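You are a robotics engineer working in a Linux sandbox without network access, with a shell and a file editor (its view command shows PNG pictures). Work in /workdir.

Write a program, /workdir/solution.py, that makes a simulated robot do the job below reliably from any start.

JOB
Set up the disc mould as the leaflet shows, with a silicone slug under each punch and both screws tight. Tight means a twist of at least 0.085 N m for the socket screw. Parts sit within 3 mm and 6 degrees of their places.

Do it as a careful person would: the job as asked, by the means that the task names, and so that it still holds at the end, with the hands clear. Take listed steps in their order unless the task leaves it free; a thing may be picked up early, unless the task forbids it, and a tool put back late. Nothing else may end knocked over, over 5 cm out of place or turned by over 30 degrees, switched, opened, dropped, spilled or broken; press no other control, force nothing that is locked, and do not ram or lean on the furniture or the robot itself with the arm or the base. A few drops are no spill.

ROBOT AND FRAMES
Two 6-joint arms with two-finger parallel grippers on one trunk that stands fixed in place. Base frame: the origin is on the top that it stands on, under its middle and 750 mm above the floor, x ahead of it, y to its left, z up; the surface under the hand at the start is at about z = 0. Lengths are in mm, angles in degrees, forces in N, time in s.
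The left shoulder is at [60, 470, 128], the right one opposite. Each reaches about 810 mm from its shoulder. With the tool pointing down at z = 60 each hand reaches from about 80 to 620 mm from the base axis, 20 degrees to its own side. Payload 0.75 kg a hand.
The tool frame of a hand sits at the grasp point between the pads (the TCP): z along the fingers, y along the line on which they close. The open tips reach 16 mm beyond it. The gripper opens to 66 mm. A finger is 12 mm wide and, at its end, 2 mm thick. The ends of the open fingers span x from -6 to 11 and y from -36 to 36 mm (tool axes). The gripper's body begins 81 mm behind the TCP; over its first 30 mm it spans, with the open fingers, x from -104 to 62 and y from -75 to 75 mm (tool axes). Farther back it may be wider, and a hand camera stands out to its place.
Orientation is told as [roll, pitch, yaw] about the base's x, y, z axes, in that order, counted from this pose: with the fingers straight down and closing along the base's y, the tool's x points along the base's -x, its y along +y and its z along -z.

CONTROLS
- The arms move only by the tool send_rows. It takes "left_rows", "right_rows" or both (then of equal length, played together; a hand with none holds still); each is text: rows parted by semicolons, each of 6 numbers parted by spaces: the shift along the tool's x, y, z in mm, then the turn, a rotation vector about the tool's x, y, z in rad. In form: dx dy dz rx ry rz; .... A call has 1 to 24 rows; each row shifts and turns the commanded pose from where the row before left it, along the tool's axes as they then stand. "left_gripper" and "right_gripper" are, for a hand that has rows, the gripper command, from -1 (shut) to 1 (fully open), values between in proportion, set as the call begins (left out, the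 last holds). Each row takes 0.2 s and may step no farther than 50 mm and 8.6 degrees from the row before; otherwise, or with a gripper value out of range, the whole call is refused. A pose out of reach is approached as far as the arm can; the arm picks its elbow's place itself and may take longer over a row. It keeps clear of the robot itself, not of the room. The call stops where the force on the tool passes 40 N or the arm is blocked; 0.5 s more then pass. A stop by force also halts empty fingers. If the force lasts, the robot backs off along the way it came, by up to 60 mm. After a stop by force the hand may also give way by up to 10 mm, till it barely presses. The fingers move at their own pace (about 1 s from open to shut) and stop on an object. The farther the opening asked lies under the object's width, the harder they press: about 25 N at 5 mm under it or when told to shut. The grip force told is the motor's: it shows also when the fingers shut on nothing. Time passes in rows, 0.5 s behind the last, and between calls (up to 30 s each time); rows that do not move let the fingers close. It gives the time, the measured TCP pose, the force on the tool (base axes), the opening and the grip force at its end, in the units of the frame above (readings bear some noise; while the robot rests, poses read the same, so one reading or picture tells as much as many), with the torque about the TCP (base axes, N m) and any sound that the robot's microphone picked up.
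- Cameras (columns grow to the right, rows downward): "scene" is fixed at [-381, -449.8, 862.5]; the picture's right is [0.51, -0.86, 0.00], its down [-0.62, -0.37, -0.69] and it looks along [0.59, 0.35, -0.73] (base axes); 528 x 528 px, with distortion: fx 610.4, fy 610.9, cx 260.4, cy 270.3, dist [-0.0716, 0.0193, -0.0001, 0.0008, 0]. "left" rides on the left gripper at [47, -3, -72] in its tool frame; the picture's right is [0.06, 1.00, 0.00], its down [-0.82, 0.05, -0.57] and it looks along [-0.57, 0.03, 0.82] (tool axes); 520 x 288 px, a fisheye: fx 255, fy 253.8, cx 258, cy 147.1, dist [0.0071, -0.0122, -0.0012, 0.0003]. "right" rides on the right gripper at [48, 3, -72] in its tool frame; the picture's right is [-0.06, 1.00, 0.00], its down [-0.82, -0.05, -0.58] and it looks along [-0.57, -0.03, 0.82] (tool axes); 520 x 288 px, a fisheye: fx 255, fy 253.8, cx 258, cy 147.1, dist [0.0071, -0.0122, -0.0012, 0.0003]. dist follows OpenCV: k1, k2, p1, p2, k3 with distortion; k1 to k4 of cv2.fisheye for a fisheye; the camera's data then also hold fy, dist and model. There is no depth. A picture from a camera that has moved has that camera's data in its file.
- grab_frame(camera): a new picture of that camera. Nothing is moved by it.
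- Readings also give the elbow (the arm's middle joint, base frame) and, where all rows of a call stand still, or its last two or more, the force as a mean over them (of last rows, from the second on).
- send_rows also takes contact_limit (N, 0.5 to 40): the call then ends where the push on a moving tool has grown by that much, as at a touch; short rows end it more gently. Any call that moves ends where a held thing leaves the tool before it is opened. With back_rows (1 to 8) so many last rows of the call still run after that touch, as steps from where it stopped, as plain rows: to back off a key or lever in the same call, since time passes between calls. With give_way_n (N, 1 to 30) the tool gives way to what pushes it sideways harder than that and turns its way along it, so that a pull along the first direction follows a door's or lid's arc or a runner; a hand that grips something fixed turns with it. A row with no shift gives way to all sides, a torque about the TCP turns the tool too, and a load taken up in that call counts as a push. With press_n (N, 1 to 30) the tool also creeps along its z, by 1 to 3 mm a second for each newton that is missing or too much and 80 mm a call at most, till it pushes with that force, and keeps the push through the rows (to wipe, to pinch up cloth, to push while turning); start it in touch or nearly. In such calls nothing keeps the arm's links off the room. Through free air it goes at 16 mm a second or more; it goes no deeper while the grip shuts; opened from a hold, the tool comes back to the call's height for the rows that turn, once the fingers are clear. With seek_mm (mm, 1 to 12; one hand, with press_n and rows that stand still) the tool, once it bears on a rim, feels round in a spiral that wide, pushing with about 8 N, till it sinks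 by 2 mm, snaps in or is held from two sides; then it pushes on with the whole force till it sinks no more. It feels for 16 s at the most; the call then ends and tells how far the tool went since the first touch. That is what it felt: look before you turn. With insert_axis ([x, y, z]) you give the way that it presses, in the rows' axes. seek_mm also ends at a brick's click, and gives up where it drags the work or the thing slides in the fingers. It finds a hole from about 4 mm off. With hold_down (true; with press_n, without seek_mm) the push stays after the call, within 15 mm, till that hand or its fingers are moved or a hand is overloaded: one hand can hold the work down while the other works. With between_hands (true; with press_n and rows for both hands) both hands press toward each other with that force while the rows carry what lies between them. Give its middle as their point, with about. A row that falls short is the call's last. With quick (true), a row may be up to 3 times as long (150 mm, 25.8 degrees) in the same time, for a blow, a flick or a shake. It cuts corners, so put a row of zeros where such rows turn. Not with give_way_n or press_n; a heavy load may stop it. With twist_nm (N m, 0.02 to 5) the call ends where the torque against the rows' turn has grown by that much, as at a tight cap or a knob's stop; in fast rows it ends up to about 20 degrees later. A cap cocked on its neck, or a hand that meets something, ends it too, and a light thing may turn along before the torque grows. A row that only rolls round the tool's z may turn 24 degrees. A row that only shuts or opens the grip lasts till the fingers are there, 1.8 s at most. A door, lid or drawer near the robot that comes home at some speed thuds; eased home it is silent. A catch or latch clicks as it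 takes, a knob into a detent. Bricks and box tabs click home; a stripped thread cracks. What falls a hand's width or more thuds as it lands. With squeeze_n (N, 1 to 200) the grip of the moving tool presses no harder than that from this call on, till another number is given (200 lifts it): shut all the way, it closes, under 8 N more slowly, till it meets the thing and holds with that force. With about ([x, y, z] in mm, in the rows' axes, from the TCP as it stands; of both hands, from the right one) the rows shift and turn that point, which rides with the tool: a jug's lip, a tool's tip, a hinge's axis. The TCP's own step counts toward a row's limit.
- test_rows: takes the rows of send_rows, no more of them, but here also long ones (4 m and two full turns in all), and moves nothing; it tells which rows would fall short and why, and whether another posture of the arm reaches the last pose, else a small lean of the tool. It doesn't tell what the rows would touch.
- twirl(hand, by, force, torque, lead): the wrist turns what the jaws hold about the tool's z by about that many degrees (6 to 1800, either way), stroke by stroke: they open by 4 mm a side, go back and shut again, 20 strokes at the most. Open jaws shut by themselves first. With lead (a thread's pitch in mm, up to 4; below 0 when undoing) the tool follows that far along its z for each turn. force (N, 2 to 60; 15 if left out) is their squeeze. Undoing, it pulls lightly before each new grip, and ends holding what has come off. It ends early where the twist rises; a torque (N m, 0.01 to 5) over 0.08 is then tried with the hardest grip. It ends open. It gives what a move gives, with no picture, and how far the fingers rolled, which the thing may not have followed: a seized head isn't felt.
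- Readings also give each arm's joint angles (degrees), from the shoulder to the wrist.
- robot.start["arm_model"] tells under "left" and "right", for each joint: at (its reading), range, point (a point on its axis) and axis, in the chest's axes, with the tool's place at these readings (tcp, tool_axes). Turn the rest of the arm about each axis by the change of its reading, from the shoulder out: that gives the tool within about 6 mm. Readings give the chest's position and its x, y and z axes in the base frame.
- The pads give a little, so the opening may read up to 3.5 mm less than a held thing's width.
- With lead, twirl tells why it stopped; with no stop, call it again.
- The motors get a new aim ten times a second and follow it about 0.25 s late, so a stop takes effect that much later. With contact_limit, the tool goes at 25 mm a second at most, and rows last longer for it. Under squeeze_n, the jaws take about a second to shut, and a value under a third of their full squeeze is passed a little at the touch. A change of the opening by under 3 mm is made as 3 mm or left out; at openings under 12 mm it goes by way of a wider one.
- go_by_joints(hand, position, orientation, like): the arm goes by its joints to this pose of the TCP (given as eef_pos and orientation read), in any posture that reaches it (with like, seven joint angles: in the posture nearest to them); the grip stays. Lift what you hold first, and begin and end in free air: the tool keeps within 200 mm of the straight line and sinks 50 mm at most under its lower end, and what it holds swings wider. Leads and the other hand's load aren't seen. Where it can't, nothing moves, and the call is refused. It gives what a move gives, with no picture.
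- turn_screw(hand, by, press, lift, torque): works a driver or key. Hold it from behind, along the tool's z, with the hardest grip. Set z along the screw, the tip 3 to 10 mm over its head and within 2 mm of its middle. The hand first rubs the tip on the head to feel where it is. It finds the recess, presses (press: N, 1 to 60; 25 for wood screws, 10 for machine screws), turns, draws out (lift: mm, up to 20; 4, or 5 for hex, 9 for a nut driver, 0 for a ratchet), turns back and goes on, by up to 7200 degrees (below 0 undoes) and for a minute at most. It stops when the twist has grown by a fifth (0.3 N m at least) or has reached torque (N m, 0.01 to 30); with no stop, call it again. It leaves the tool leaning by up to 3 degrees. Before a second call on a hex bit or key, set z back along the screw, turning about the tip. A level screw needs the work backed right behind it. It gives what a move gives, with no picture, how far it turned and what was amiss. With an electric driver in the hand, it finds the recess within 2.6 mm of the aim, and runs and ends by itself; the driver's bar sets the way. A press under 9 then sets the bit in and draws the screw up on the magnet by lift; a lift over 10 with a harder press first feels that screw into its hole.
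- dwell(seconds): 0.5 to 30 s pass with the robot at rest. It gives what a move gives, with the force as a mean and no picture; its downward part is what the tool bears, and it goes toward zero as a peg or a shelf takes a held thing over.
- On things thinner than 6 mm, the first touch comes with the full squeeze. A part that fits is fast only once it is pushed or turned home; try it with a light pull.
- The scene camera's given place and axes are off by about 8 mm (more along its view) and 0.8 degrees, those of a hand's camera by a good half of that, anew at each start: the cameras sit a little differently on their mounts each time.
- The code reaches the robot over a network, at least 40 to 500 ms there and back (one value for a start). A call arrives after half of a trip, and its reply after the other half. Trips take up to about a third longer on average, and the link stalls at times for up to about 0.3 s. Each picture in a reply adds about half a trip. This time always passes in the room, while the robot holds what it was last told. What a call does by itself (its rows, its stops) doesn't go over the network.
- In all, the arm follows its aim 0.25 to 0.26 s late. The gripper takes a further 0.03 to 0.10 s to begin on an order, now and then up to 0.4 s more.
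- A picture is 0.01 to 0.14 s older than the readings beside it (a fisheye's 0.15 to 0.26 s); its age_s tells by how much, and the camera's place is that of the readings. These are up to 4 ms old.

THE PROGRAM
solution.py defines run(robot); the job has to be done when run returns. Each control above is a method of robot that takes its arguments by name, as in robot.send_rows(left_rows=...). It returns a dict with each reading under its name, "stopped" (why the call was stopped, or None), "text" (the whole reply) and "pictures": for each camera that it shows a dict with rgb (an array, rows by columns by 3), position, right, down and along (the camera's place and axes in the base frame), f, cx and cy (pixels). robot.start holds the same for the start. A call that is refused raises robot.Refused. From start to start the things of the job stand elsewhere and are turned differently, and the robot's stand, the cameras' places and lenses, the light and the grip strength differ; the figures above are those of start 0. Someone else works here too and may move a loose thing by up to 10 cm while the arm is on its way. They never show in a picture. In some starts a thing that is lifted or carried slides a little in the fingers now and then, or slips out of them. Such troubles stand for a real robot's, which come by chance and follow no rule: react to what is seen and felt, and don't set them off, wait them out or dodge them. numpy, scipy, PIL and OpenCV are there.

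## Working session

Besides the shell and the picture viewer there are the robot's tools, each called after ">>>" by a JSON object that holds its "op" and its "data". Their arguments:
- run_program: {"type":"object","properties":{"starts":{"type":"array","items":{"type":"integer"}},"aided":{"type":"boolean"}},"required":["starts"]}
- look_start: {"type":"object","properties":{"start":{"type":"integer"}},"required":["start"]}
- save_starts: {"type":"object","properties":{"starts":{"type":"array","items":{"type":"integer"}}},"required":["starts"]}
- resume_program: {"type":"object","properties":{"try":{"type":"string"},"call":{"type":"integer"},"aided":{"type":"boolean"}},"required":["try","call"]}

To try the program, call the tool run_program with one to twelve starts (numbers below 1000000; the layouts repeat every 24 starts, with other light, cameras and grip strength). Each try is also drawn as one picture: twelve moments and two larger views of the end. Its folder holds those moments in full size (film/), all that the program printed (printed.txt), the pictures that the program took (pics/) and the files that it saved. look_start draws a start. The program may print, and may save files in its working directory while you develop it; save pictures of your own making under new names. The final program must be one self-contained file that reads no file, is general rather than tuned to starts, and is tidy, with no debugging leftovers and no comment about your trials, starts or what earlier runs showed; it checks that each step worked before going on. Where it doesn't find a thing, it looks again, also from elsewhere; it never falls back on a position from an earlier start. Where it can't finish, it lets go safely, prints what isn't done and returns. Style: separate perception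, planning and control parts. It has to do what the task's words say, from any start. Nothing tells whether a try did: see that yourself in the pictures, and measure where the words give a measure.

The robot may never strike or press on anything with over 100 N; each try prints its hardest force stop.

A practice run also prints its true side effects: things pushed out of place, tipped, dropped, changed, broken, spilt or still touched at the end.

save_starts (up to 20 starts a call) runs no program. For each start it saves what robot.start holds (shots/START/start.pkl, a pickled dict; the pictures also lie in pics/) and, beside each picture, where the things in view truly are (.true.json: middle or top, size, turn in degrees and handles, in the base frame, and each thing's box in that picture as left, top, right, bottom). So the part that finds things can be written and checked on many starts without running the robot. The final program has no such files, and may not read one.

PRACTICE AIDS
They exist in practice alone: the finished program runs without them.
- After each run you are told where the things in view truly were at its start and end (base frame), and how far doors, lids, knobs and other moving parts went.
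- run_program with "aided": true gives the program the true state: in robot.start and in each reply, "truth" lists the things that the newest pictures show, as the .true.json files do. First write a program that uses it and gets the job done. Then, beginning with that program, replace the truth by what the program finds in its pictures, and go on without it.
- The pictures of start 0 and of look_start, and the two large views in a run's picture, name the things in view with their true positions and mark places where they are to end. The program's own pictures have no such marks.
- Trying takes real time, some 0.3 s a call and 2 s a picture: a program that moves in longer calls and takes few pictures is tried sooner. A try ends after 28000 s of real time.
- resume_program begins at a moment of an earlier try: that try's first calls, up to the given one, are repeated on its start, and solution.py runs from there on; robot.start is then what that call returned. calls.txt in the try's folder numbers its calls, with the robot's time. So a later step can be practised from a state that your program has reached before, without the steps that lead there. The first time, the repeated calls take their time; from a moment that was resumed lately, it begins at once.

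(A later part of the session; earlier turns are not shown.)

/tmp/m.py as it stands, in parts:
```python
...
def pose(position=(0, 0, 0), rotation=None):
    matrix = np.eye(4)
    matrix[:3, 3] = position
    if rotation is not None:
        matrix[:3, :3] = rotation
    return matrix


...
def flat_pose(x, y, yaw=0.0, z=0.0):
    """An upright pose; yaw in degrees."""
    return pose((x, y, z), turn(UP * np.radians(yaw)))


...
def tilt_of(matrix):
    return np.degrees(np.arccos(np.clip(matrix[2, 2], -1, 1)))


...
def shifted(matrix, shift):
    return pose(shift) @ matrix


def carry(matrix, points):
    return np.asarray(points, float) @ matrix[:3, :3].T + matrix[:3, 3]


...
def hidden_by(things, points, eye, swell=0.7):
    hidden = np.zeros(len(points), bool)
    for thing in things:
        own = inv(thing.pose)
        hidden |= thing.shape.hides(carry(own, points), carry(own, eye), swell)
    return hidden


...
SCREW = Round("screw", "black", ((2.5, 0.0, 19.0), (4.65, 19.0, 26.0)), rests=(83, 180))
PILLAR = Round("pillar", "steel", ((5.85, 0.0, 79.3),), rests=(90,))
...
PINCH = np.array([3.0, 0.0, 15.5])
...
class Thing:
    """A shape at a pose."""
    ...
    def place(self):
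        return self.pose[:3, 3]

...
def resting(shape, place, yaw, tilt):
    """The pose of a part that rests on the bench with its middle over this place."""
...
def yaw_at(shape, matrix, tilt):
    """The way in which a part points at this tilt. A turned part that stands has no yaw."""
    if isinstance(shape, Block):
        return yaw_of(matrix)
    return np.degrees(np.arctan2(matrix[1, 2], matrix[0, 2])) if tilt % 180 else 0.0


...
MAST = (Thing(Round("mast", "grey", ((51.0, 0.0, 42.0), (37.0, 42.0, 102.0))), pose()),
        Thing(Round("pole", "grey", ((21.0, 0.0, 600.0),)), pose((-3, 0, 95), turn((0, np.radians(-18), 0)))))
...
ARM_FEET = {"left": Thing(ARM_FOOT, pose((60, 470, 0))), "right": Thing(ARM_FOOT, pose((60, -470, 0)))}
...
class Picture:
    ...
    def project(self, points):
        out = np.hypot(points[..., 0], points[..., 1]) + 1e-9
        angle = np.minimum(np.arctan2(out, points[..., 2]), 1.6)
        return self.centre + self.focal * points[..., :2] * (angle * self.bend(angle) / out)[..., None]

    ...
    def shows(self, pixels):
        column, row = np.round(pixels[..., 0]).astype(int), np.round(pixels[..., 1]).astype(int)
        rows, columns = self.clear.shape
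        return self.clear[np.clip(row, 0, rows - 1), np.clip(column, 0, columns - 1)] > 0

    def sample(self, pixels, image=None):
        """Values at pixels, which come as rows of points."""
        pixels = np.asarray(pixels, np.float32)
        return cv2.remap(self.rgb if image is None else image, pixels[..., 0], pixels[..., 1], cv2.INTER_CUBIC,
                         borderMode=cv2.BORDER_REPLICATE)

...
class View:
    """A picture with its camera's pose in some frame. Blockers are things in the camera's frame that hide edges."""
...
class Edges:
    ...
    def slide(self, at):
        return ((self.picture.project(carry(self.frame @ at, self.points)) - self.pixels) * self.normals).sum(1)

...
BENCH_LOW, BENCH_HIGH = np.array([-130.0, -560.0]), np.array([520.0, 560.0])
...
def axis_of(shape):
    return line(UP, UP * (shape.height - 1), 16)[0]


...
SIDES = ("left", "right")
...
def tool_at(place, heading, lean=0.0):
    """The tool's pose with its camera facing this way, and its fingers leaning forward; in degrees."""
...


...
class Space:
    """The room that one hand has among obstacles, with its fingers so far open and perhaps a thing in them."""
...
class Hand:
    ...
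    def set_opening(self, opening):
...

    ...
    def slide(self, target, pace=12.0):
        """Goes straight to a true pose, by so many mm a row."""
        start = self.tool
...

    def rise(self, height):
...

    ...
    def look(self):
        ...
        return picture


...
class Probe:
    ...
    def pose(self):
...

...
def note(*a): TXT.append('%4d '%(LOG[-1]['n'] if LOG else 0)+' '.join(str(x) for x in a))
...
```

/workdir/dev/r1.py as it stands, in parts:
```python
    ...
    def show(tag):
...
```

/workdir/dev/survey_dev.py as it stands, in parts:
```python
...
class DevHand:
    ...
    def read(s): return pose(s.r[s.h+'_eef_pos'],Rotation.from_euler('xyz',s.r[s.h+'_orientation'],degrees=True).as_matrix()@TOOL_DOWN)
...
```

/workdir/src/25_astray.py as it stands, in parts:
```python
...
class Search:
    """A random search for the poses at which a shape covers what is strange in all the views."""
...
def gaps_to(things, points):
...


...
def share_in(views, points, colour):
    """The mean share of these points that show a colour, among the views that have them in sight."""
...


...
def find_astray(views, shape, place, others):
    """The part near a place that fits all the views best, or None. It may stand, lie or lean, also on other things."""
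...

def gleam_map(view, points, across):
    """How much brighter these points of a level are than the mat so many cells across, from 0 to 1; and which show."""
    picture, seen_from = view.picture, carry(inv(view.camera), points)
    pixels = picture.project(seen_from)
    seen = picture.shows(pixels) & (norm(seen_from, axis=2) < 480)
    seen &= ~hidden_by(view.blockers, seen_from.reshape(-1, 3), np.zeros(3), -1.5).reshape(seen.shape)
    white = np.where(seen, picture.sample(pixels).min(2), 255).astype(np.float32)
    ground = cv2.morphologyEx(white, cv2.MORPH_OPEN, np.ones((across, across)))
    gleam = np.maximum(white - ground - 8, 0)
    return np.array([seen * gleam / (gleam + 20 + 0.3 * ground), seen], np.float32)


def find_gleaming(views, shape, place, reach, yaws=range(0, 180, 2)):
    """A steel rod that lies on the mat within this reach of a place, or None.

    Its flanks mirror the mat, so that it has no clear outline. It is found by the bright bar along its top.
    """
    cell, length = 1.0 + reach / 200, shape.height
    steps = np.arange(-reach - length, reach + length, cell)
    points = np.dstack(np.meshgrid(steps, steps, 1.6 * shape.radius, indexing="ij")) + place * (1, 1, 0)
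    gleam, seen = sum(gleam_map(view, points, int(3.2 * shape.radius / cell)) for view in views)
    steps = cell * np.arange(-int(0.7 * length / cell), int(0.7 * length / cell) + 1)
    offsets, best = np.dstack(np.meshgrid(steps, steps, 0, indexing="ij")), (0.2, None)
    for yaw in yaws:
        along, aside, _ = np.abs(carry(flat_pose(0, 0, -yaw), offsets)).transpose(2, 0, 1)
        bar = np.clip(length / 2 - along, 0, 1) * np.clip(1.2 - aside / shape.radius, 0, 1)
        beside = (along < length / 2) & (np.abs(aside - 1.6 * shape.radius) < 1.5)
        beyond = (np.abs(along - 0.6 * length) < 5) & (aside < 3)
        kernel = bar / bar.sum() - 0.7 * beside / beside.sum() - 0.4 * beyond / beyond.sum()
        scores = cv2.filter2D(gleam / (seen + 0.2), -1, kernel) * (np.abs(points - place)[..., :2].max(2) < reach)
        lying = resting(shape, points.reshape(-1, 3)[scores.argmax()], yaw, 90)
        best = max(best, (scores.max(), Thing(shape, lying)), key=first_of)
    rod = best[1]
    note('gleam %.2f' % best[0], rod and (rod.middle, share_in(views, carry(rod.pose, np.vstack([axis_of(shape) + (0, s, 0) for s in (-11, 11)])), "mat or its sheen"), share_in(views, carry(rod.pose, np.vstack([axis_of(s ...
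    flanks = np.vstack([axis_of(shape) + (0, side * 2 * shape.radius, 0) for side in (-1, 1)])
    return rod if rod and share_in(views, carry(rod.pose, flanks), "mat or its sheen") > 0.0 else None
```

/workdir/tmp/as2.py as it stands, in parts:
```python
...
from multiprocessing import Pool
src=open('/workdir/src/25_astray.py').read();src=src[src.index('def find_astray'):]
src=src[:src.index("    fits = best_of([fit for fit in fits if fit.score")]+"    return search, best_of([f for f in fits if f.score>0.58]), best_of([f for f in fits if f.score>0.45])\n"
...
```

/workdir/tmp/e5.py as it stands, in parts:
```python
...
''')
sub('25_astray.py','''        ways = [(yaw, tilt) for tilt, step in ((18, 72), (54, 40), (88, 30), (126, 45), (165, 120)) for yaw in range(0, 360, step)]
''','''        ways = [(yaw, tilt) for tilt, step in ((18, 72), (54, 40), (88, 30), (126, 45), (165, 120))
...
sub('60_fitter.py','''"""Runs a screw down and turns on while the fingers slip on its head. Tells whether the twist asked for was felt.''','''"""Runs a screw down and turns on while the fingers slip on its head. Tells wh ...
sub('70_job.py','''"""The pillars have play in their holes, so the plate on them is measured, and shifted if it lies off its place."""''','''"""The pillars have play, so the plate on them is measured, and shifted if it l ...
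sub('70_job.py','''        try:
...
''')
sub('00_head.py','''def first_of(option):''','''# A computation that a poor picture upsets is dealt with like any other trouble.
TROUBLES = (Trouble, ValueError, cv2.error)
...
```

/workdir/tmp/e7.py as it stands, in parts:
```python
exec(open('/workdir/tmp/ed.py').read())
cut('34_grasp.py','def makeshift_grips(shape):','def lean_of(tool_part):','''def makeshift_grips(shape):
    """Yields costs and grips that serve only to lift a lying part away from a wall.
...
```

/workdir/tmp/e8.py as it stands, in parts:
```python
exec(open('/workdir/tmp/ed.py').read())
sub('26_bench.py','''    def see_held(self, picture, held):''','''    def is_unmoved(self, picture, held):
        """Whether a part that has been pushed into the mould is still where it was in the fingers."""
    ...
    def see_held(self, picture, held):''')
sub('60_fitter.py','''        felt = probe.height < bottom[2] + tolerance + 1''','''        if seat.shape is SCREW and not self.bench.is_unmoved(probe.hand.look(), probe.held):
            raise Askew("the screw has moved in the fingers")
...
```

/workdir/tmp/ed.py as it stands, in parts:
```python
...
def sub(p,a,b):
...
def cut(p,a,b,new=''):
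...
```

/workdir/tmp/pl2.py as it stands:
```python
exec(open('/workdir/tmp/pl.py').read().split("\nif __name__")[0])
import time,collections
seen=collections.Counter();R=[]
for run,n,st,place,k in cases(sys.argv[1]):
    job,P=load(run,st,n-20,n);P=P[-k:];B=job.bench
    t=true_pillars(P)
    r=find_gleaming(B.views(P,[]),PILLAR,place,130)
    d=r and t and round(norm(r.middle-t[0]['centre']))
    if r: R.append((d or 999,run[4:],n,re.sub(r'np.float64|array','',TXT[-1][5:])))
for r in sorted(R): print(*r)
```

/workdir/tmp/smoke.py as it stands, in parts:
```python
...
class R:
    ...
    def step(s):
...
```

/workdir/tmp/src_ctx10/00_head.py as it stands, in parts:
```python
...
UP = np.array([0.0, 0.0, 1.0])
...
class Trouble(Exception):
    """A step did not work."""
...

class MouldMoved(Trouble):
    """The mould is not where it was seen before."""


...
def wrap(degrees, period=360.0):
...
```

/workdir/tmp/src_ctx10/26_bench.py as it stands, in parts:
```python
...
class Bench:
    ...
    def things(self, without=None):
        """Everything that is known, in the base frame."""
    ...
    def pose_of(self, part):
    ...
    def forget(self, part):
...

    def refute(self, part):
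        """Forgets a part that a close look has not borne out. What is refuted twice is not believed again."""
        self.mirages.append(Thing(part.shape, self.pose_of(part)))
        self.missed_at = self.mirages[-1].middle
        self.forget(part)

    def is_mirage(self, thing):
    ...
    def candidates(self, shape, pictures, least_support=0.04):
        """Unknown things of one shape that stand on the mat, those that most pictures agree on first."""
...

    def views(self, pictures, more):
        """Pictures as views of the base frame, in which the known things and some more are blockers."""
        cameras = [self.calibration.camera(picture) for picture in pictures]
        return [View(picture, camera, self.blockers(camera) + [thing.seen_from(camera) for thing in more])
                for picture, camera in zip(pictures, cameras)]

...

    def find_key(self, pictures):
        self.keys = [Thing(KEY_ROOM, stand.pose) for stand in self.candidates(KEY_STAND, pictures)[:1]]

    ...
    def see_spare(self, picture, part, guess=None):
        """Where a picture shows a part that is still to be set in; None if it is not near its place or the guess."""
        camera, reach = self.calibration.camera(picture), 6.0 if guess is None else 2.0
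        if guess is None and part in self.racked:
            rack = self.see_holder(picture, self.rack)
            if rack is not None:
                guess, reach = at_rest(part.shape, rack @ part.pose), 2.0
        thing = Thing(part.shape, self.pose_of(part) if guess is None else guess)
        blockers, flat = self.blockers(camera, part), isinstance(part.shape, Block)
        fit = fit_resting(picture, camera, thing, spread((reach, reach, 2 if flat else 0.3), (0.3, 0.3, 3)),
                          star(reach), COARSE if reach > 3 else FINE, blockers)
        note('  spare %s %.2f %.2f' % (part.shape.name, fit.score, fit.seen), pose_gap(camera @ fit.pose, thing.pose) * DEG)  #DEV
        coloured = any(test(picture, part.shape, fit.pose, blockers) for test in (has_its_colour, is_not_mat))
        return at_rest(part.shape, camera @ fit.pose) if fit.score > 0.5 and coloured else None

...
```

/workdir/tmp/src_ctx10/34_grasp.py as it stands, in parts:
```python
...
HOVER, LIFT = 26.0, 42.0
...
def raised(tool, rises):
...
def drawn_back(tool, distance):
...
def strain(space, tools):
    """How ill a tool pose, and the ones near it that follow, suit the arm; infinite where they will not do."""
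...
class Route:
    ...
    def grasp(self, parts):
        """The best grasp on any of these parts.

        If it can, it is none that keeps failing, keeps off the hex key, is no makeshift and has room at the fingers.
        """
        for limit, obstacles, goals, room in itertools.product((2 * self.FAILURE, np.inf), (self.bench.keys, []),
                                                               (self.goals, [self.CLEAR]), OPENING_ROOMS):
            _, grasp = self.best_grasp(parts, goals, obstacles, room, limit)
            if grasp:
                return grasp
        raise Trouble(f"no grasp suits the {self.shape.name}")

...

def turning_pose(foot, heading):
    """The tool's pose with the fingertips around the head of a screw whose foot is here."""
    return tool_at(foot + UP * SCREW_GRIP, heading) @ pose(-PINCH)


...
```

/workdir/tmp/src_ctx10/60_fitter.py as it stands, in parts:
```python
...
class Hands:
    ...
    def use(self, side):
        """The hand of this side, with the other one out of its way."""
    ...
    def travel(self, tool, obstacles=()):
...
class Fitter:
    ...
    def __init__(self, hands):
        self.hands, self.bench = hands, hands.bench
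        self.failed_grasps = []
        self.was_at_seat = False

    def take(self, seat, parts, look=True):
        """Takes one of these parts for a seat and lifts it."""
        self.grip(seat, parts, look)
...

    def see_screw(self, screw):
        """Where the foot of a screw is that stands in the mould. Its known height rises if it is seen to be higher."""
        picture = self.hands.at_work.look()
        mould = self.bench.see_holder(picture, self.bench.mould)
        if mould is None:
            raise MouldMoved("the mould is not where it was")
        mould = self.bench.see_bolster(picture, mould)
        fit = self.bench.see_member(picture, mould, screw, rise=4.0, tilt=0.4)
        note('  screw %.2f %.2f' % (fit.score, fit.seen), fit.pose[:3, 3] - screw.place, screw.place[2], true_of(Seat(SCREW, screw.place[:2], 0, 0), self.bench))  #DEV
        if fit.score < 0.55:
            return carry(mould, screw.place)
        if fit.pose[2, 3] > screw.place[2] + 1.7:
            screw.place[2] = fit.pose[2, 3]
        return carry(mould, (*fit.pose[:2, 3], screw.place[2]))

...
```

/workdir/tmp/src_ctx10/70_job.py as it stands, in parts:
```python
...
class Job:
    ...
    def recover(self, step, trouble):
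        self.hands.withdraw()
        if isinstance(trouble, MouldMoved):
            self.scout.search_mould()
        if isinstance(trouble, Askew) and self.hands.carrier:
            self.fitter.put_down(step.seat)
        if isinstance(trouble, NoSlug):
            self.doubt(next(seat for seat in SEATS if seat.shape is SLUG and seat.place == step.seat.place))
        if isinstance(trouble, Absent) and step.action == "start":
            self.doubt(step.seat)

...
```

```bash
cd /workdir; cat tmp/wall.py; python - <<'E'
exec(open('/workdir/tmp/ed.py').read())
cut('25_astray.py','def gleam_map(',None,'''def gleam_map(view, points, across):
    """How much brighter these points of a level are than the mat so many cells across, from 0 to 1; and which show.

    The mast's foot does not count as a blocker, since its shape is wider than it is and would hide what touches it.
    """
    picture, seen_from = view.picture, carry(inv(view.camera), points)
    pixels, blockers = picture.project(seen_from), [thing for thing in view.blockers if thing.shape != MAST[0].shape]
    seen = picture.shows(pixels) & (norm(seen_from, axis=2) < 480)
    seen &= ~hidden_by(blockers, seen_from.reshape(-1, 3), np.zeros(3), -1.5).reshape(seen.shape)
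    white = np.where(seen, picture.sample(pixels).min(2), 255).astype(np.float32)
    ground = cv2.morphologyEx(white, cv2.MORPH_OPEN, np.ones((across, across)))
    gleam = np.maximum(white - ground - 8, 0)
    return np.array([seen * gleam / (gleam + 20 + 0.3 * ground), seen], np.float32)


def find_pillar(views, place, reach, yaws=range(0, 180, 2)):
    """A pillar that lies on the mat within this reach of a place, or None.

    Its flanks mirror the mat, so that it has no clear outline. It is found by the bright bar along its top.
    """
    cell, length, radius = 1.0 + reach / 200, PILLAR.height, PILLAR.radius
    steps = np.arange(-reach - length, reach + length, cell)
    points = np.dstack(np.meshgrid(steps, steps, 1.6 * radius, indexing="ij")) + place * (1, 1, 0)
    gleam, seen = sum(gleam_map(view, points, int(3.2 * radius / cell)) for view in views)
    flanks = np.vstack([axis_of(PILLAR) + (0, side * 2 * radius, 0) for side in (-1, 1)])
    steps = cell * np.arange(-int(0.7 * length / cell), int(0.7 * length / cell) + 1)
    offsets, best = np.dstack(np.meshgrid(steps, steps, 0, indexing="ij")), (0.25, None)
    for yaw in yaws:
        along, aside, _ = np.abs(carry(flat_pose(0, 0, -yaw), offsets)).transpose(2, 0, 1)
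        bar = np.clip(length / 2 - along, 0, 1) * np.clip(1.2 - aside / radius, 0, 1)
        beside = (along < length / 2) & (np.abs(aside - 1.6 * radius) < 1.5)
        beyond = (np.abs(along - 0.6 * length) < 5) & (aside < 3)
        kernel = bar / bar.sum() - 0.7 * beside / beside.sum() - 0.4 * beyond / beyond.sum()
        scores = cv2.filter2D(gleam / (seen + 0.2), -1, kernel) * (np.abs(points - place)[..., :2].max(2) < reach)
        lying = resting(PILLAR, points.reshape(-1, 3)[scores.argmax()], yaw, 90)
        if scores.max() > best[0] and share_in(views, carry(lying, flanks), "mat or its sheen") > 0.6:
            best = (scores.max(), Thing(PILLAR, lying))
    note('gleam %.2f' % best[0], best[1] and best[1].middle)  #DEV
    return best[1]
''')
cut('26_bench.py','    def views(self, pictures, more)','    def find_key(','''    def views(self, pictures, more=(), without=None):
        """Pictures as views of the base frame, in which the known things and some more are blockers."""
        cameras, more = [self.calibration.camera(picture) for picture in pictures], [*more, *ARM_FEET.values()]
        return [View(picture, camera, self.blockers(camera, without) + [thing.seen_from(camera) for thing in more])
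                for picture, camera in zip(pictures, cameras)]

    def suspects(self, shape, pictures):
        """Places at which a part of this shape may have come to rest, those that were searched least often first."""
        views = self.views(pictures, self.keys)
        middle = np.mean([view.camera[:3, 3] for view in views], axis=0)
        found = [find_pillar(views, middle, 330)] if shape is PILLAR else []
        places = [thing.middle for thing in found + self.candidates(shape, pictures, 0.2) if thing]
        places += Search(views, shape, [*self.things(), *MAST, *self.keys, *ARM_FEET.values()]).places(
            np.maximum(middle[:2] - 330, BENCH_LOW), np.minimum(middle[:2] + 330, BENCH_HIGH), 8)
        note('suspects', shape.name, np.round(places).tolist())  #DEV
        return sorted(places, key=lambda place: sum(norm((place - old)[:2]) < 45 for old in self.searched[shape]))

    def find_near(self, shape, place, pictures):
        """Looks for an unknown part of this shape, in any pose, in close pictures of a place."""
        self.searched[shape].append(place)
        if len(pictures) < 2:
            return
        keys = self.keys if shape is SCREW else []
        views = self.views(pictures, keys)
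        part = find_pillar(views, place, 130) if shape is PILLAR else None
        if part is None or self.is_mirage(part):
            part = find_astray(views, shape, place, [*self.things(), *MAST, *keys])
        note('near', shape.name, place.round(), len(pictures), part and (part.middle, round(tilt_of(part.pose))))  #DEV
        if part and not self.is_mirage(part):
            self.loose.append(part)

''')
sub('26_bench.py','''        thing = Thing(part.shape, self.pose_of(part) if guess is None else guess)
''','''        thing = Thing(part.shape, self.pose_of(part) if guess is None else guess)
        if thing.shape is PILLAR and thing.middle[2] < 1.5 * PILLAR.radius:
            return follow_pillar(self.views([picture], without=part), thing)
''')
open('/workdir/src/25_astray.py','a').write('''

def follow_pillar(views, pillar):
    """The pose of a lying pillar near its known one, or None. Slanting views mislead along it, so that is kept."""
    yaw, axis = yaw_at(PILLAR, pillar.pose, 90), pillar.pose[:3, 2]
    seen = find_pillar(views, pillar.middle, 12, yaw + np.arange(-8, 9, 2))
    return seen and shifted(seen.pose, axis * (axis @ (pillar.middle - seen.middle)))
''')
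E
sed -i 's/find_gleaming(B.views(P,\[\]),PILLAR,place,130)/find_pillar(B.views(P),place,130)/' tmp/pl2.py; python tmp/pl2.py '041_*' | awk '$1>4 || $5<0.36'
```

```text
exec(open('/workdir/tmp/as.py').read())
import time
from multiprocessing import Pool
def one(a):
    sh,k=a;shape=M.__dict__[sh];rng=np.random.default_rng(k)
    seat=[s for s in SEATS if s.shape is shape][-1];st=leaflet_steps().index(Step('set in',seat))
    job=load_state(None,'/workdir/runs/037_start%d/state%d.pkl'%(53+k%12,st));b=job.bench
    for _ in range(999):
        side=rng.choice([-1,1]);yaw=rng.uniform(0,360) if k%2 else rng.choice([0,180])+rng.normal(0,5)
        rest=resting(shape,(rng.uniform(-90,90),side*rng.uniform(33,90),0),yaw,shape.rests[0])
        gap=BOLSTER.distance(carry(rest,shape.skin())).min();T=Thing(shape,b.mould.pose@rest)
        if 0.2<gap<12 and gaps_to([t for t in b.things() if t.shape is not BOLSTER]+list(MAST),carry(T.pose,shape.skin())).min()>3: break
    b.loose.append(T);t=time.time();R=Route(b,seat)
    try: g=R.grasp([T])
    except Trouble: return '%s gap %.0f yaw %.0f NONE %.0fs'%(sh,gap,wrap(yaw,180),time.time()-t)
    mk=not any(g.grip is gr for v in R.known_costs.values() for _,gr in v)
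    sp=Space(g.side,b.things(without=T),g.opening);cl=sp.postures([g.tool(T.pose)])[1][0]
    s='%s gap %.0f yaw %.0f %s %s w %.0f op %.0f lean %d spin %d bl %d cl %.1f'%(sh,gap,wrap(yaw,180),'MAKE' if mk else 'norm',g.side[0],g.grip.width,g.opening,g.grip.lean,g.spin,g.is_blind(b),cl)
    if mk:
        b.loose.remove(T);h=Held(shape,inv(g.tool(T.pose))@g.frame(T.pose),g.grip.width)
        try: r=R.rest(g.side,h);s+=' rest %d'%tilt_of(r)
        except Trouble: s+=' NOREST'
    return s+' %.0fs'%(time.time()-t)
for s in Pool(2).imap(one,[(sh,k) for sh in sys.argv[1].split(',') for k in range(int(sys.argv[2]))]): print(s,flush=True)
5 start111 1103 gleam 0.46 [ 46.6  -26.2    5.85]
5 start81 841 gleam 0.54 [101.95 -43.6    5.85]
6 start111 1053 gleam 0.49 [ 46.1  -27.2    5.85]
6 start111 1205 gleam 0.49 [ 45.8  -25.8    5.85]
6 start111 1344 gleam 0.46 [ 46.35 -26.55   5.85]
6 start111 1357 gleam 0.48 [ 45.8  -25.8    5.85]
6 start111 1559 gleam 0.52 [ 46.3  -26.     5.85]
6 start111 1662 gleam 0.49 [ 45.8  -25.8    5.85]
7 start111 1547 gleam 0.46 [ 44.95 -26.2    5.85]
208 start101 1369 gleam 0.38 [ -12.   -183.15    5.85]
```

```bash
cd /workdir; python - <<'E'
exec(open('/workdir/tmp/ed.py').read())
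sub('25_astray.py','(0.25, None)','(0.3, None)')
sub('00_head.py','''class MouldMoved(''','''class Cornered(Trouble):
    """No grasp gets at a part."""


class MouldMoved(''')
sub('34_grasp.py','raise Trouble(f"no grasp suits','raise Cornered(f"no grasp suits')
sub('34_grasp.py','''def turning_pose(''','''def shoves_at(part):
    """Yields the first and the last point of level lines that meet a lying part at an end or a side, and squarely."""
    shape, yaw = part.shape, yaw_at(part.shape, part.pose, 90)
    lines = [(height, way) for height in (3, shape.height / 2, shape.height - 3) for way in (-90, 90)]
    for height, way in lines + [(3, 0), (shape.height - 3, 180)]:
        point = carry(part.pose, UP * height)
        for slant, aside, length in itertools.product((0, -12, 12, -25, 25), (0, -3, 3), (25, 50)):
            frame = flat_pose(*point[:2], yaw + way + slant, max(point[2] - shape.radius, 0) + 2.5)
            yield carry(frame, [(-shape.radius - 9, aside, 0), (length, aside, 0)])


def plan_shove(bench, part, random):
    """The arm, and its first and last pose, with which the shut fingertips push a part toward open ground.

    Chance has a part in the choice, so that a shove which has not helped is not made over and over.
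    """
    things = [*bench.things(without=part), *bench.keys, *MAST]
    lines = [(random.uniform(0, 8) - min(gaps_to(things, ends[1:])[0], 40), ends) for ends in shoves_at(part)
             if gaps_to(things, np.linspace(*ends, 9)).min() > 4.5]
    best = (np.inf, None)
    for (cost, ends), side in itertools.product(sorted(lines, key=first_of), SIDES):
        if cost + 8 > best[0]:
            break
        around, free = Space(side, [*things, part], 0), Space(side, things, 0)
        for heading, lean in itertools.product(range(0, 360, 20), (0, -20, 20, -35, 35)):
            tools = [tool_at(point, heading, lean) @ pose(-PINCH) for point in np.linspace(*ends, 5)]
            total = cost + strain(around, [drawn_back(tools[0], back) for back in (0, 15, LIFT)]) / 2
            if total < best[0]:
                total += strain(free, tools + raised(tools[-1], (15, LIFT))) / 2
                best = min(best, (total, (side, tools[0], tools[-1])), key=first_of)
    if best[1] is None:
        raise Trouble(f"there is no room to get at the {part.shape.name}")
    return best[1]


def turning_pose(''')
sub('60_fitter.py','''    def see_screw(self''','''    def shove(self, part):
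        """Pushes a part, which lies too near to a wall for any grasp, toward open ground. It is then to be found anew."""
        bench = self.bench
        try:
            side, first, last = plan_shove(bench, part, self.random)
        except Trouble:
            bench.refute(part)
            raise
        hand = self.hands.use(side)
        note(' shove', part.shape.name, side, part.middle, carry(first, PINCH), carry(last, PINCH), round(180 - tilt_of(first)))  #DEV
        hand.set_opening(HOVER)
        self.hands.travel(drawn_back(first, LIFT + 10))
        seen = bench.see_spare(hand.look(), part)
        error = 0 * UP if seen is None else (Thing(part.shape, seen).middle - part.middle) * (1, 1, 0)
        bench.lose(part)
        hand.set_opening(0)
        hand.slide(shifted(first, error), 6)
        hand.slide(shifted(last, error), 3)
        hand.rise(LIFT)

    def see_screw(self''')
sub('60_fitter.py','''        self.was_at_seat = False

    def take''','''        self.was_at_seat = False
        self.random = np.random.default_rng(0)

    def take''')
sub('26_bench.py','''    def refute(self, part):''','''    def lose(self, part):
        """Forgets a part, which is to be looked for near its last place."""
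        self.missed_at = Thing(part.shape, self.pose_of(part)).middle
        self.forget(part)

    def refute(self, part):''')
sub('26_bench.py','''        self.missed_at = self.mirages[-1].middle
        self.forget(part)
''','''        self.lose(part)
''')
sub('70_job.py','''        if isinstance(trouble, NoSlug):''','''        if isinstance(trouble, Cornered):
            for part in [part for part in self.bench.loose if part.shape is step.seat.shape][-1:]:
                self.fitter.shove(part)
        if isinstance(trouble, NoSlug):''')
s=open('/workdir/tmp/wall.py').read()
s=s.replace("""    except Trouble: return '%s gap %.0f yaw %.0f NONE %.0fs'%(sh,gap,wrap(yaw,180),time.time()-t)""","""    except Trouble:
        t1=time.time()
        try:
            sd,f,l=plan_shove(b,T,rng);Bi=inv(b.mould.pose);r='%s mid %s %s -> %s lean %d'%(sd,carry(Bi,T.middle)[:2].round(),carry(Bi@f,PINCH).round(),carry(Bi@l,PINCH).round(),180-tilt_of(f))
        except Trouble: r='NOSHOVE'
        return '%s gap %.0f yaw %.0f NONE %.0fs %s %.0fs'%(sh,gap,wrap(yaw,180),t1-t,r,time.time()-t1)""").replace("b=job.bench\n","b=job.bench;b.__dict__.setdefault('mirages',[])\n")
open('/workdir/tmp/wall.py','w').write(s)
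E
nproc; timeout 570 python tmp/wall.py PILLAR 14
```

```text
2
PILLAR gap 4 yaw -1 NONE 18s right mid [ 41. -43.] [ 93. -40.   2.] -> [ 33. -67.   2.] lean 19 1s
PILLAR gap 8 yaw -68 norm l w 12 op 30 lean -40 spin 180 bl 0 cl 7.7 1s
PILLAR gap 1 yaw -3 NONE 19s right mid [11. 42.] [-40.  40.   2.] -> [20. 65.  2.] lean 19 0s
PILLAR gap 1 yaw 34 norm l w 12 op 30 lean -120 spin 168 bl 0 cl 1.4 7s
PILLAR gap 5 yaw -0 NONE 20s right mid [ 54. -43.] [106. -39.   2.] -> [ 70. -56.   2.] lean 19 2s
PILLAR gap 5 yaw 19 norm r w 12 op 30 lean -40 spin 180 bl 0 cl 4.1 0s
PILLAR gap 10 yaw 9 norm r w 12 op 30 lean 56 spin -12 bl 0 cl 1.4 3s
PILLAR gap 5 yaw 5 MAKE r w 12 op 21 lean 90 spin 24 bl 0 cl 3.0 rest 90 10s
PILLAR gap 4 yaw 7 norm r w 12 op 21 lean -96 spin 204 bl 0 cl 0.6 7s
PILLAR gap 4 yaw -77 norm r w 12 op 30 lean 88 spin 0 bl 0 cl 6.7 4s
PILLAR gap 1 yaw -4 NONE 18s left mid [59. 42.] [ 8. 41.  3.] -> [68. 65.  3.] lean 19 0s
PILLAR gap 3 yaw -19 norm l w 12 op 30 lean -128 spin 168 bl 0 cl 1.8 7s
PILLAR gap 1 yaw 5 NONE 19s left mid [-56.  43.] [-107.   35.    3.] -> [-51.  68.   3.] lean 35 1s
PILLAR gap 12 yaw 28 norm r w 12 op 30 lean -48 spin 180 bl 0 cl 2.5 1s
```

```bash
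cd /workdir && ls && cat build.sh && wc -l src/* && ls dev tmp | head -100
```

```text
__pycache__
build.sh
dev
pics
runs
shots
solution.py
src
start0
tmp
#!/bin/bash
# usage: build.sh [dev script]  -> solution.py
cd /workdir
if [ -n "$1" ]; then cat src/[0-8]*.py dev/devlib.py "$1" > solution.py; else cat src/*.py | grep -v '#DEV$' > solution.py; fi
python -m py_compile solution.py && wc -l solution.py
   110 src/00_head.py
   315 src/10_shapes.py
   201 src/20_picture.py
   116 src/22_calib.py
   151 src/24_find.py
   207 src/25_astray.py
   377 src/26_bench.py
    91 src/30_kin.py
    94 src/32_plan.py
   399 src/34_grasp.py
   182 src/50_hand.py
   164 src/52_insert.py
   473 src/60_fitter.py
   155 src/70_job.py
    13 src/90_run.py
  3048 total
dev:
base0.py
base1.py
base2.py
bol.py
common.py
cover.py
cstat.py
devlib.py
e1.py
e10.py
e11.py
e12.py
e13.py
e14.py
e15.py
e2.py
e20.py
e21.py
e22.py
e23.py
e24.py
e25.py
e3.py
e4.py
e4lib.py
e5.py
e6.py
e7.py
e8.py
e9.py
fing.py
kin.py
lagview.py
meas.py
off.py
r1.py
r2.py
survey_dev.py
t1.py
t2.py
util.py
vis0.py

tmp:
S.pkl
a.png
as.py
as0.png
as1.png
as1.py
as10.png
as11.png
as12.png
as13.png
as14.png
as15.png
as16.png
as17.png
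as18.png
as19.png
as2.err
as2.png
as2.py
as2.txt
as20.png
as21.png
as22.png
as23.png
as24.png
as25.png
as3.png
as3.py
as4.png
as5.png
as6.png
as7.png
as8.png
as9.png
asv.py
b.png
b1.py
body.py
bolobs.pkl
cal_006_start0.pkl
cal_006_start10.pkl
cal_006_start12.pkl
cal_006_start15.pkl
cal_006_start19.pkl
cal_006_start2.pkl
cal_006_start22.pkl
cal_006_start6.pkl
ck.py
ck2.py
ck3.py
cstat.pkl
dr.py
e.py
e1.py
e2.py
```

```bash
cd /workdir && cat src/70_job.py src/90_run.py && cat dev/e25.py
```

```text
# ======================================================================================================
# The job
# ======================================================================================================

SEATS = ([Seat(INSERT, place, 28.0, 10.0) for place in POCKETS[::-1]]
         + [Seat(RETAINER, PLATE_MIDDLE, 49.6, 28.0)]
         + [Seat(SCREW, place, 40.0, 26.0) for place in SCREW_HOLES]
         + [Seat(SLUG, place, 49.6, 30.3, fall=14.5) for place in POCKETS]
         + [Seat(PUNCH, place, 49.6, 41.2) for place in POCKETS]
         + [Seat(PILLAR, place, 40.0, 10.0) for place in PILLAR_HOLES]
         + [Seat(PRESS_PLATE, PLATE_MIDDLE, 89.3, 68.0)]
         + [Seat(THERMOMETER, THERMOMETER_HOLE, 28.0, 10.0)])


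@dataclass(frozen=True)
class Step:
    action: str
    seat: Seat = None

    def __str__(self):
        if self.seat is None:
            return f"{self.action} the bench"
        return f"{self.action} the {self.seat.shape.name} at {self.seat.place}"


def leaflet_steps():
    """The steps in the leaflet's order. Both screws are started before either is tightened."""
    steps, screws = [Step("survey")], [seat for seat in SEATS if seat.shape is SCREW]
    for seat in SEATS:
        steps += [Step("set in", seat)] + [Step("start", seat)] * (seat in screws)
        if seat is screws[-1]:
            steps += [Step("tighten", screw) for screw in screws[::-1]]
    return steps


class Job:
    """Works through the steps, and recovers from their troubles."""

    ATTEMPTS = 14

    def __init__(self, robot):
        self.bench = Bench(Calibration({side: Arm(side) for side in SIDES}))
        self.hands = Hands(robot, self.bench)
        self.scout, self.fitter = Scout(self.hands, robot.start), Fitter(self.hands)
        self.members = {}
        self.done = set()

    @property
    def open_steps(self):
        return [step for step in leaflet_steps() if step not in self.done]

    def set_in(self, seat):
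        """Gets a part into its seat and sees that it is home. A part that was lost there is looked for first."""
        fitter, felt = self.fitter, False
        if not self.hands.carrier and not fitter.was_at_seat:
            self.fetch(seat)
        if self.hands.carrier:
            felt = fitter.set_in(seat)
        home, cocked = (True, None) if felt and seat.shape is SCREW else self.scout.inspect(seat, felt)
        fitter.was_at_seat = home or cocked is not None
        if cocked:
            fitter.take(seat, [cocked], look=False)
        if not home:
            raise Trouble(f"the {seat.shape.name} is not home")
        if seat.shape is PRESS_PLATE:
            self.centre(seat)
        fitter.was_at_seat = False
        self.members[seat] = Thing(seat.shape, seat.at(seat.home))
        self.bench.mould.members.append(self.members[seat])

    def centre(self, seat):
        """The pillars have play, so the plate on them is measured, and shifted if it lies off its place."""
        for tolerance in (1.6, 1.9, 2.2, 2.5):
            lying = self.scout.measure(seat)
            if lying is None or norm(lying[:2, 3] - seat.place) < tolerance:
                return
            self.fitter.shift(seat, lying)
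        raise Trouble(f"the {seat.shape.name} lies off its place")

    def fetch(self, seat):
        needed = sum(other.shape is seat.shape and other not in self.members for other in SEATS)
        try:
            self.scout.provide(seat.shape, needed)
        except Absent:
            self.fitter.was_at_seat = True
            raise
        self.fitter.take(seat, self.bench.spares(seat.shape))

    def doubt(self, seat):
        """Takes back that a seat is filled, until a look shows it to be."""
        self.bench.mould.members.remove(self.members.pop(seat))
        self.done -= {step for step in self.done if step.seat is seat}
        self.fitter.was_at_seat = True
        self.bench.missed_at = self.bench.mould.place

    def do(self, step):
        if step.action == "survey":
            self.scout.survey()
        elif step.action == "set in":
            self.set_in(step.seat)
        elif step.action == "start":
            self.fitter.start_screw(self.members[step.seat])
        elif not self.fitter.tighten(self.members[step.seat]):
            print(f"Not confirmed: the screw at {step.seat.place} is down, but the fingers slip short of its twist.")
        self.done.add(step)

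    def recover(self, step, trouble):
        self.hands.withdraw()
        if isinstance(trouble, MouldMoved):
            self.scout.search_mould()
        if isinstance(trouble, Askew) and self.hands.carrier:
            self.fitter.put_down(step.seat)
        if isinstance(trouble, Cornered):
            for part in [part for part in self.bench.loose if part.shape is step.seat.shape][-1:]:
                self.fitter.shove(part)
        if isinstance(trouble, NoSlug):
            self.doubt(next(seat for seat in SEATS if seat.shape is SLUG and seat.place == step.seat.place))
        if isinstance(trouble, Absent) and step.action == "start":
            self.doubt(step.seat)

    def work(self):
        failures, trouble = Counter(), None
        while self.open_steps:
            step = self.open_steps[0]
            note('==', step, 'recover' if trouble else '')  #DEV
            checkpoint(self, step, trouble)  #DEV
            try:
                if trouble:
                    self.recover(step, trouble)
                else:
                    self.do(step)
                trouble = None
            except TROUBLES as error:
                note('TROUBLE', type(error).__name__, error, '' if isinstance(error, Trouble) else __import__('traceback').format_exc())  #DEV
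                trouble = error
                failures[step] += 1
                if failures[step] >= self.ATTEMPTS:
                    raise

    def stand_down(self):
        """Puts down what a hand still holds, and takes the hands clear."""
        for _ in range(3):
            try:
                self.hands.withdraw()
                if self.hands.carrier:
                    self.fitter.put_down(self.open_steps[0].seat)
                self.hands.park()
                return
            except TROUBLES as trouble:
                print(f"While taking the hands clear: {trouble}.")
        if self.hands.carrier and self.hands.carrier is self.hands.at_work:
            Probe(self.hands.carrier).sink(0)
            self.fitter.let_go()


def run(robot):
    job = Job(robot)
    try:
        job.work()
    except TROUBLES as trouble:
        print(f"Stopped: {trouble}.")
    try:
        job.stand_down()
    except TROUBLES as trouble:
        print(f"The hands are not clear: {trouble}.")
    print("Not done: " + "; ".join(map(str, job.open_steps)) + "." if job.open_steps else "The mould is set up.")
# forced drops (dev experiment): exercise the recovery. Screws are not turned here.
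SAVED=set();PLAN={};RNG=None;NOTE=[]
def checkpoint(job,step,trouble):
    robot=job.hands.of['left'].robot;k=leaflet_steps().index(step);robot.tag='%d %s'%(k,step)
    if not trouble:
        name='state%d_%d.pkl'%(k,robot.n);save_state(job,robot,name)
        if k not in SAVED and k%4==1: finish(job,robot)
        SAVED.add(k)
    if trouble and 'suit its seat' not in str(trouble): NOTE.append('%d:%s'%(k,str(trouble).replace('the ','')[:22]))
def finish(job,robot): dump(robot,cal=(job.bench.calibration.errors,job.bench.calibration.mounts),B=job.bench.mould and job.bench.mould.pose)
_travel=Hands.travel
def travel(self,tool,obstacles=()):
    hand=self.at_work
    k=int(hand.robot.tag.split()[0] or 0)
    if hand.held and k in PLAN:
        PLAN.pop(k);held=hand.held;sh=held.shape;B=self.bench;sp=Space(hand.side,B.things(),held.width+10);best=(99,None);want=RNG.uniform(1,9)
        for _ in range(1500):
            tilt={SLUG:50,INSERT:50}.get(sh,32);yaw=RNG.choice([0,180])+RNG.normal(0,30)
            P=B.mould.pose@resting(sh,(RNG.uniform(-70,70),RNG.choice([-1,1])*RNG.uniform(36,62),0),yaw,tilt)@flat_pose(0,0,RNG.choice([0,180,90,270,45,135,225,315]))
            P=shifted(P,UP*2.5);gap=gaps_to(B.things()+list(MAST),carry(P,sh.skin())).min()
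            if gap>1 and abs(gap-want)<best[0] and BOLSTER.distance(carry(inv(B.mould.pose)@P,sh.skin())).min()<16 and np.isfinite(strain(sp,raised(P@inv(held.pose),(0,10,25,50)))): best=(abs(gap-want),P,gap)
        if best[1] is None: note('NO WALL PLACE');return _travel(self,tool,obstacles)
        T=best[1]@inv(held.pose);_travel(self,shifted(T,UP*50));hand.slide(T,8)
        note('FORCED DROP',sh.name,best[2],carry(hand.tool,held.place))
        hand.set_opening(held.width+10);hand.rise(50);hand.set_opening(0)
        raise Trouble('DROP')
    _travel(self,tool,obstacles)
Hands.travel=travel
def run(robot):
    global RNG
    import traceback
    robot=Spy(robot);job=Job(robot);S=leaflet_steps();robot.tag='0'
    RNG=np.random.default_rng(int(abs(robot.start['right_eef_pos'][0]*100+robot.start['left_eef_pos'][1]*10)))
    ks=lambda sh:[k for k,s in enumerate(S) if s.action=='set in' and s.seat.shape is sh]
    PLAN[ks(SCREW)[0]]=PLAN[ks(SCREW)[1]]=0;PLAN[RNG.choice(ks(PUNCH))]=RNG.choice([0,30])
    PLAN[RNG.choice(ks(PILLAR)+ks(PILLAR)+ks(THERMOMETER))]=0;PLAN[RNG.choice(ks(INSERT))]=PLAN[RNG.choice(ks(SLUG))]=45
    job.done|={s for s in S if s.action in('start','tighten') or (s.seat and s.seat.shape is PRESS_PLATE)};job.ATTEMPTS=8
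    try:
        while job.open_steps:
            try: job.work()
            except Trouble as e:
                note('END',e);NOTE.append('END');st=job.open_steps[0]
                job.stand_down();job.done.add(st);job.fitter.was_at_seat=False
                if st.seat is None or st.seat.shape in(INSERT,RETAINER): break
                if st.seat.shape is SLUG: job.done|={s for s in S if s.seat and s.seat.shape is PUNCH and s.seat.place==st.seat.place}
        job.stand_down()
    except Exception: note(traceback.format_exc());NOTE.append('CRASH '+robot.tag)
    finally: finish(job,robot);print(' '.join(NOTE)[:400])
```

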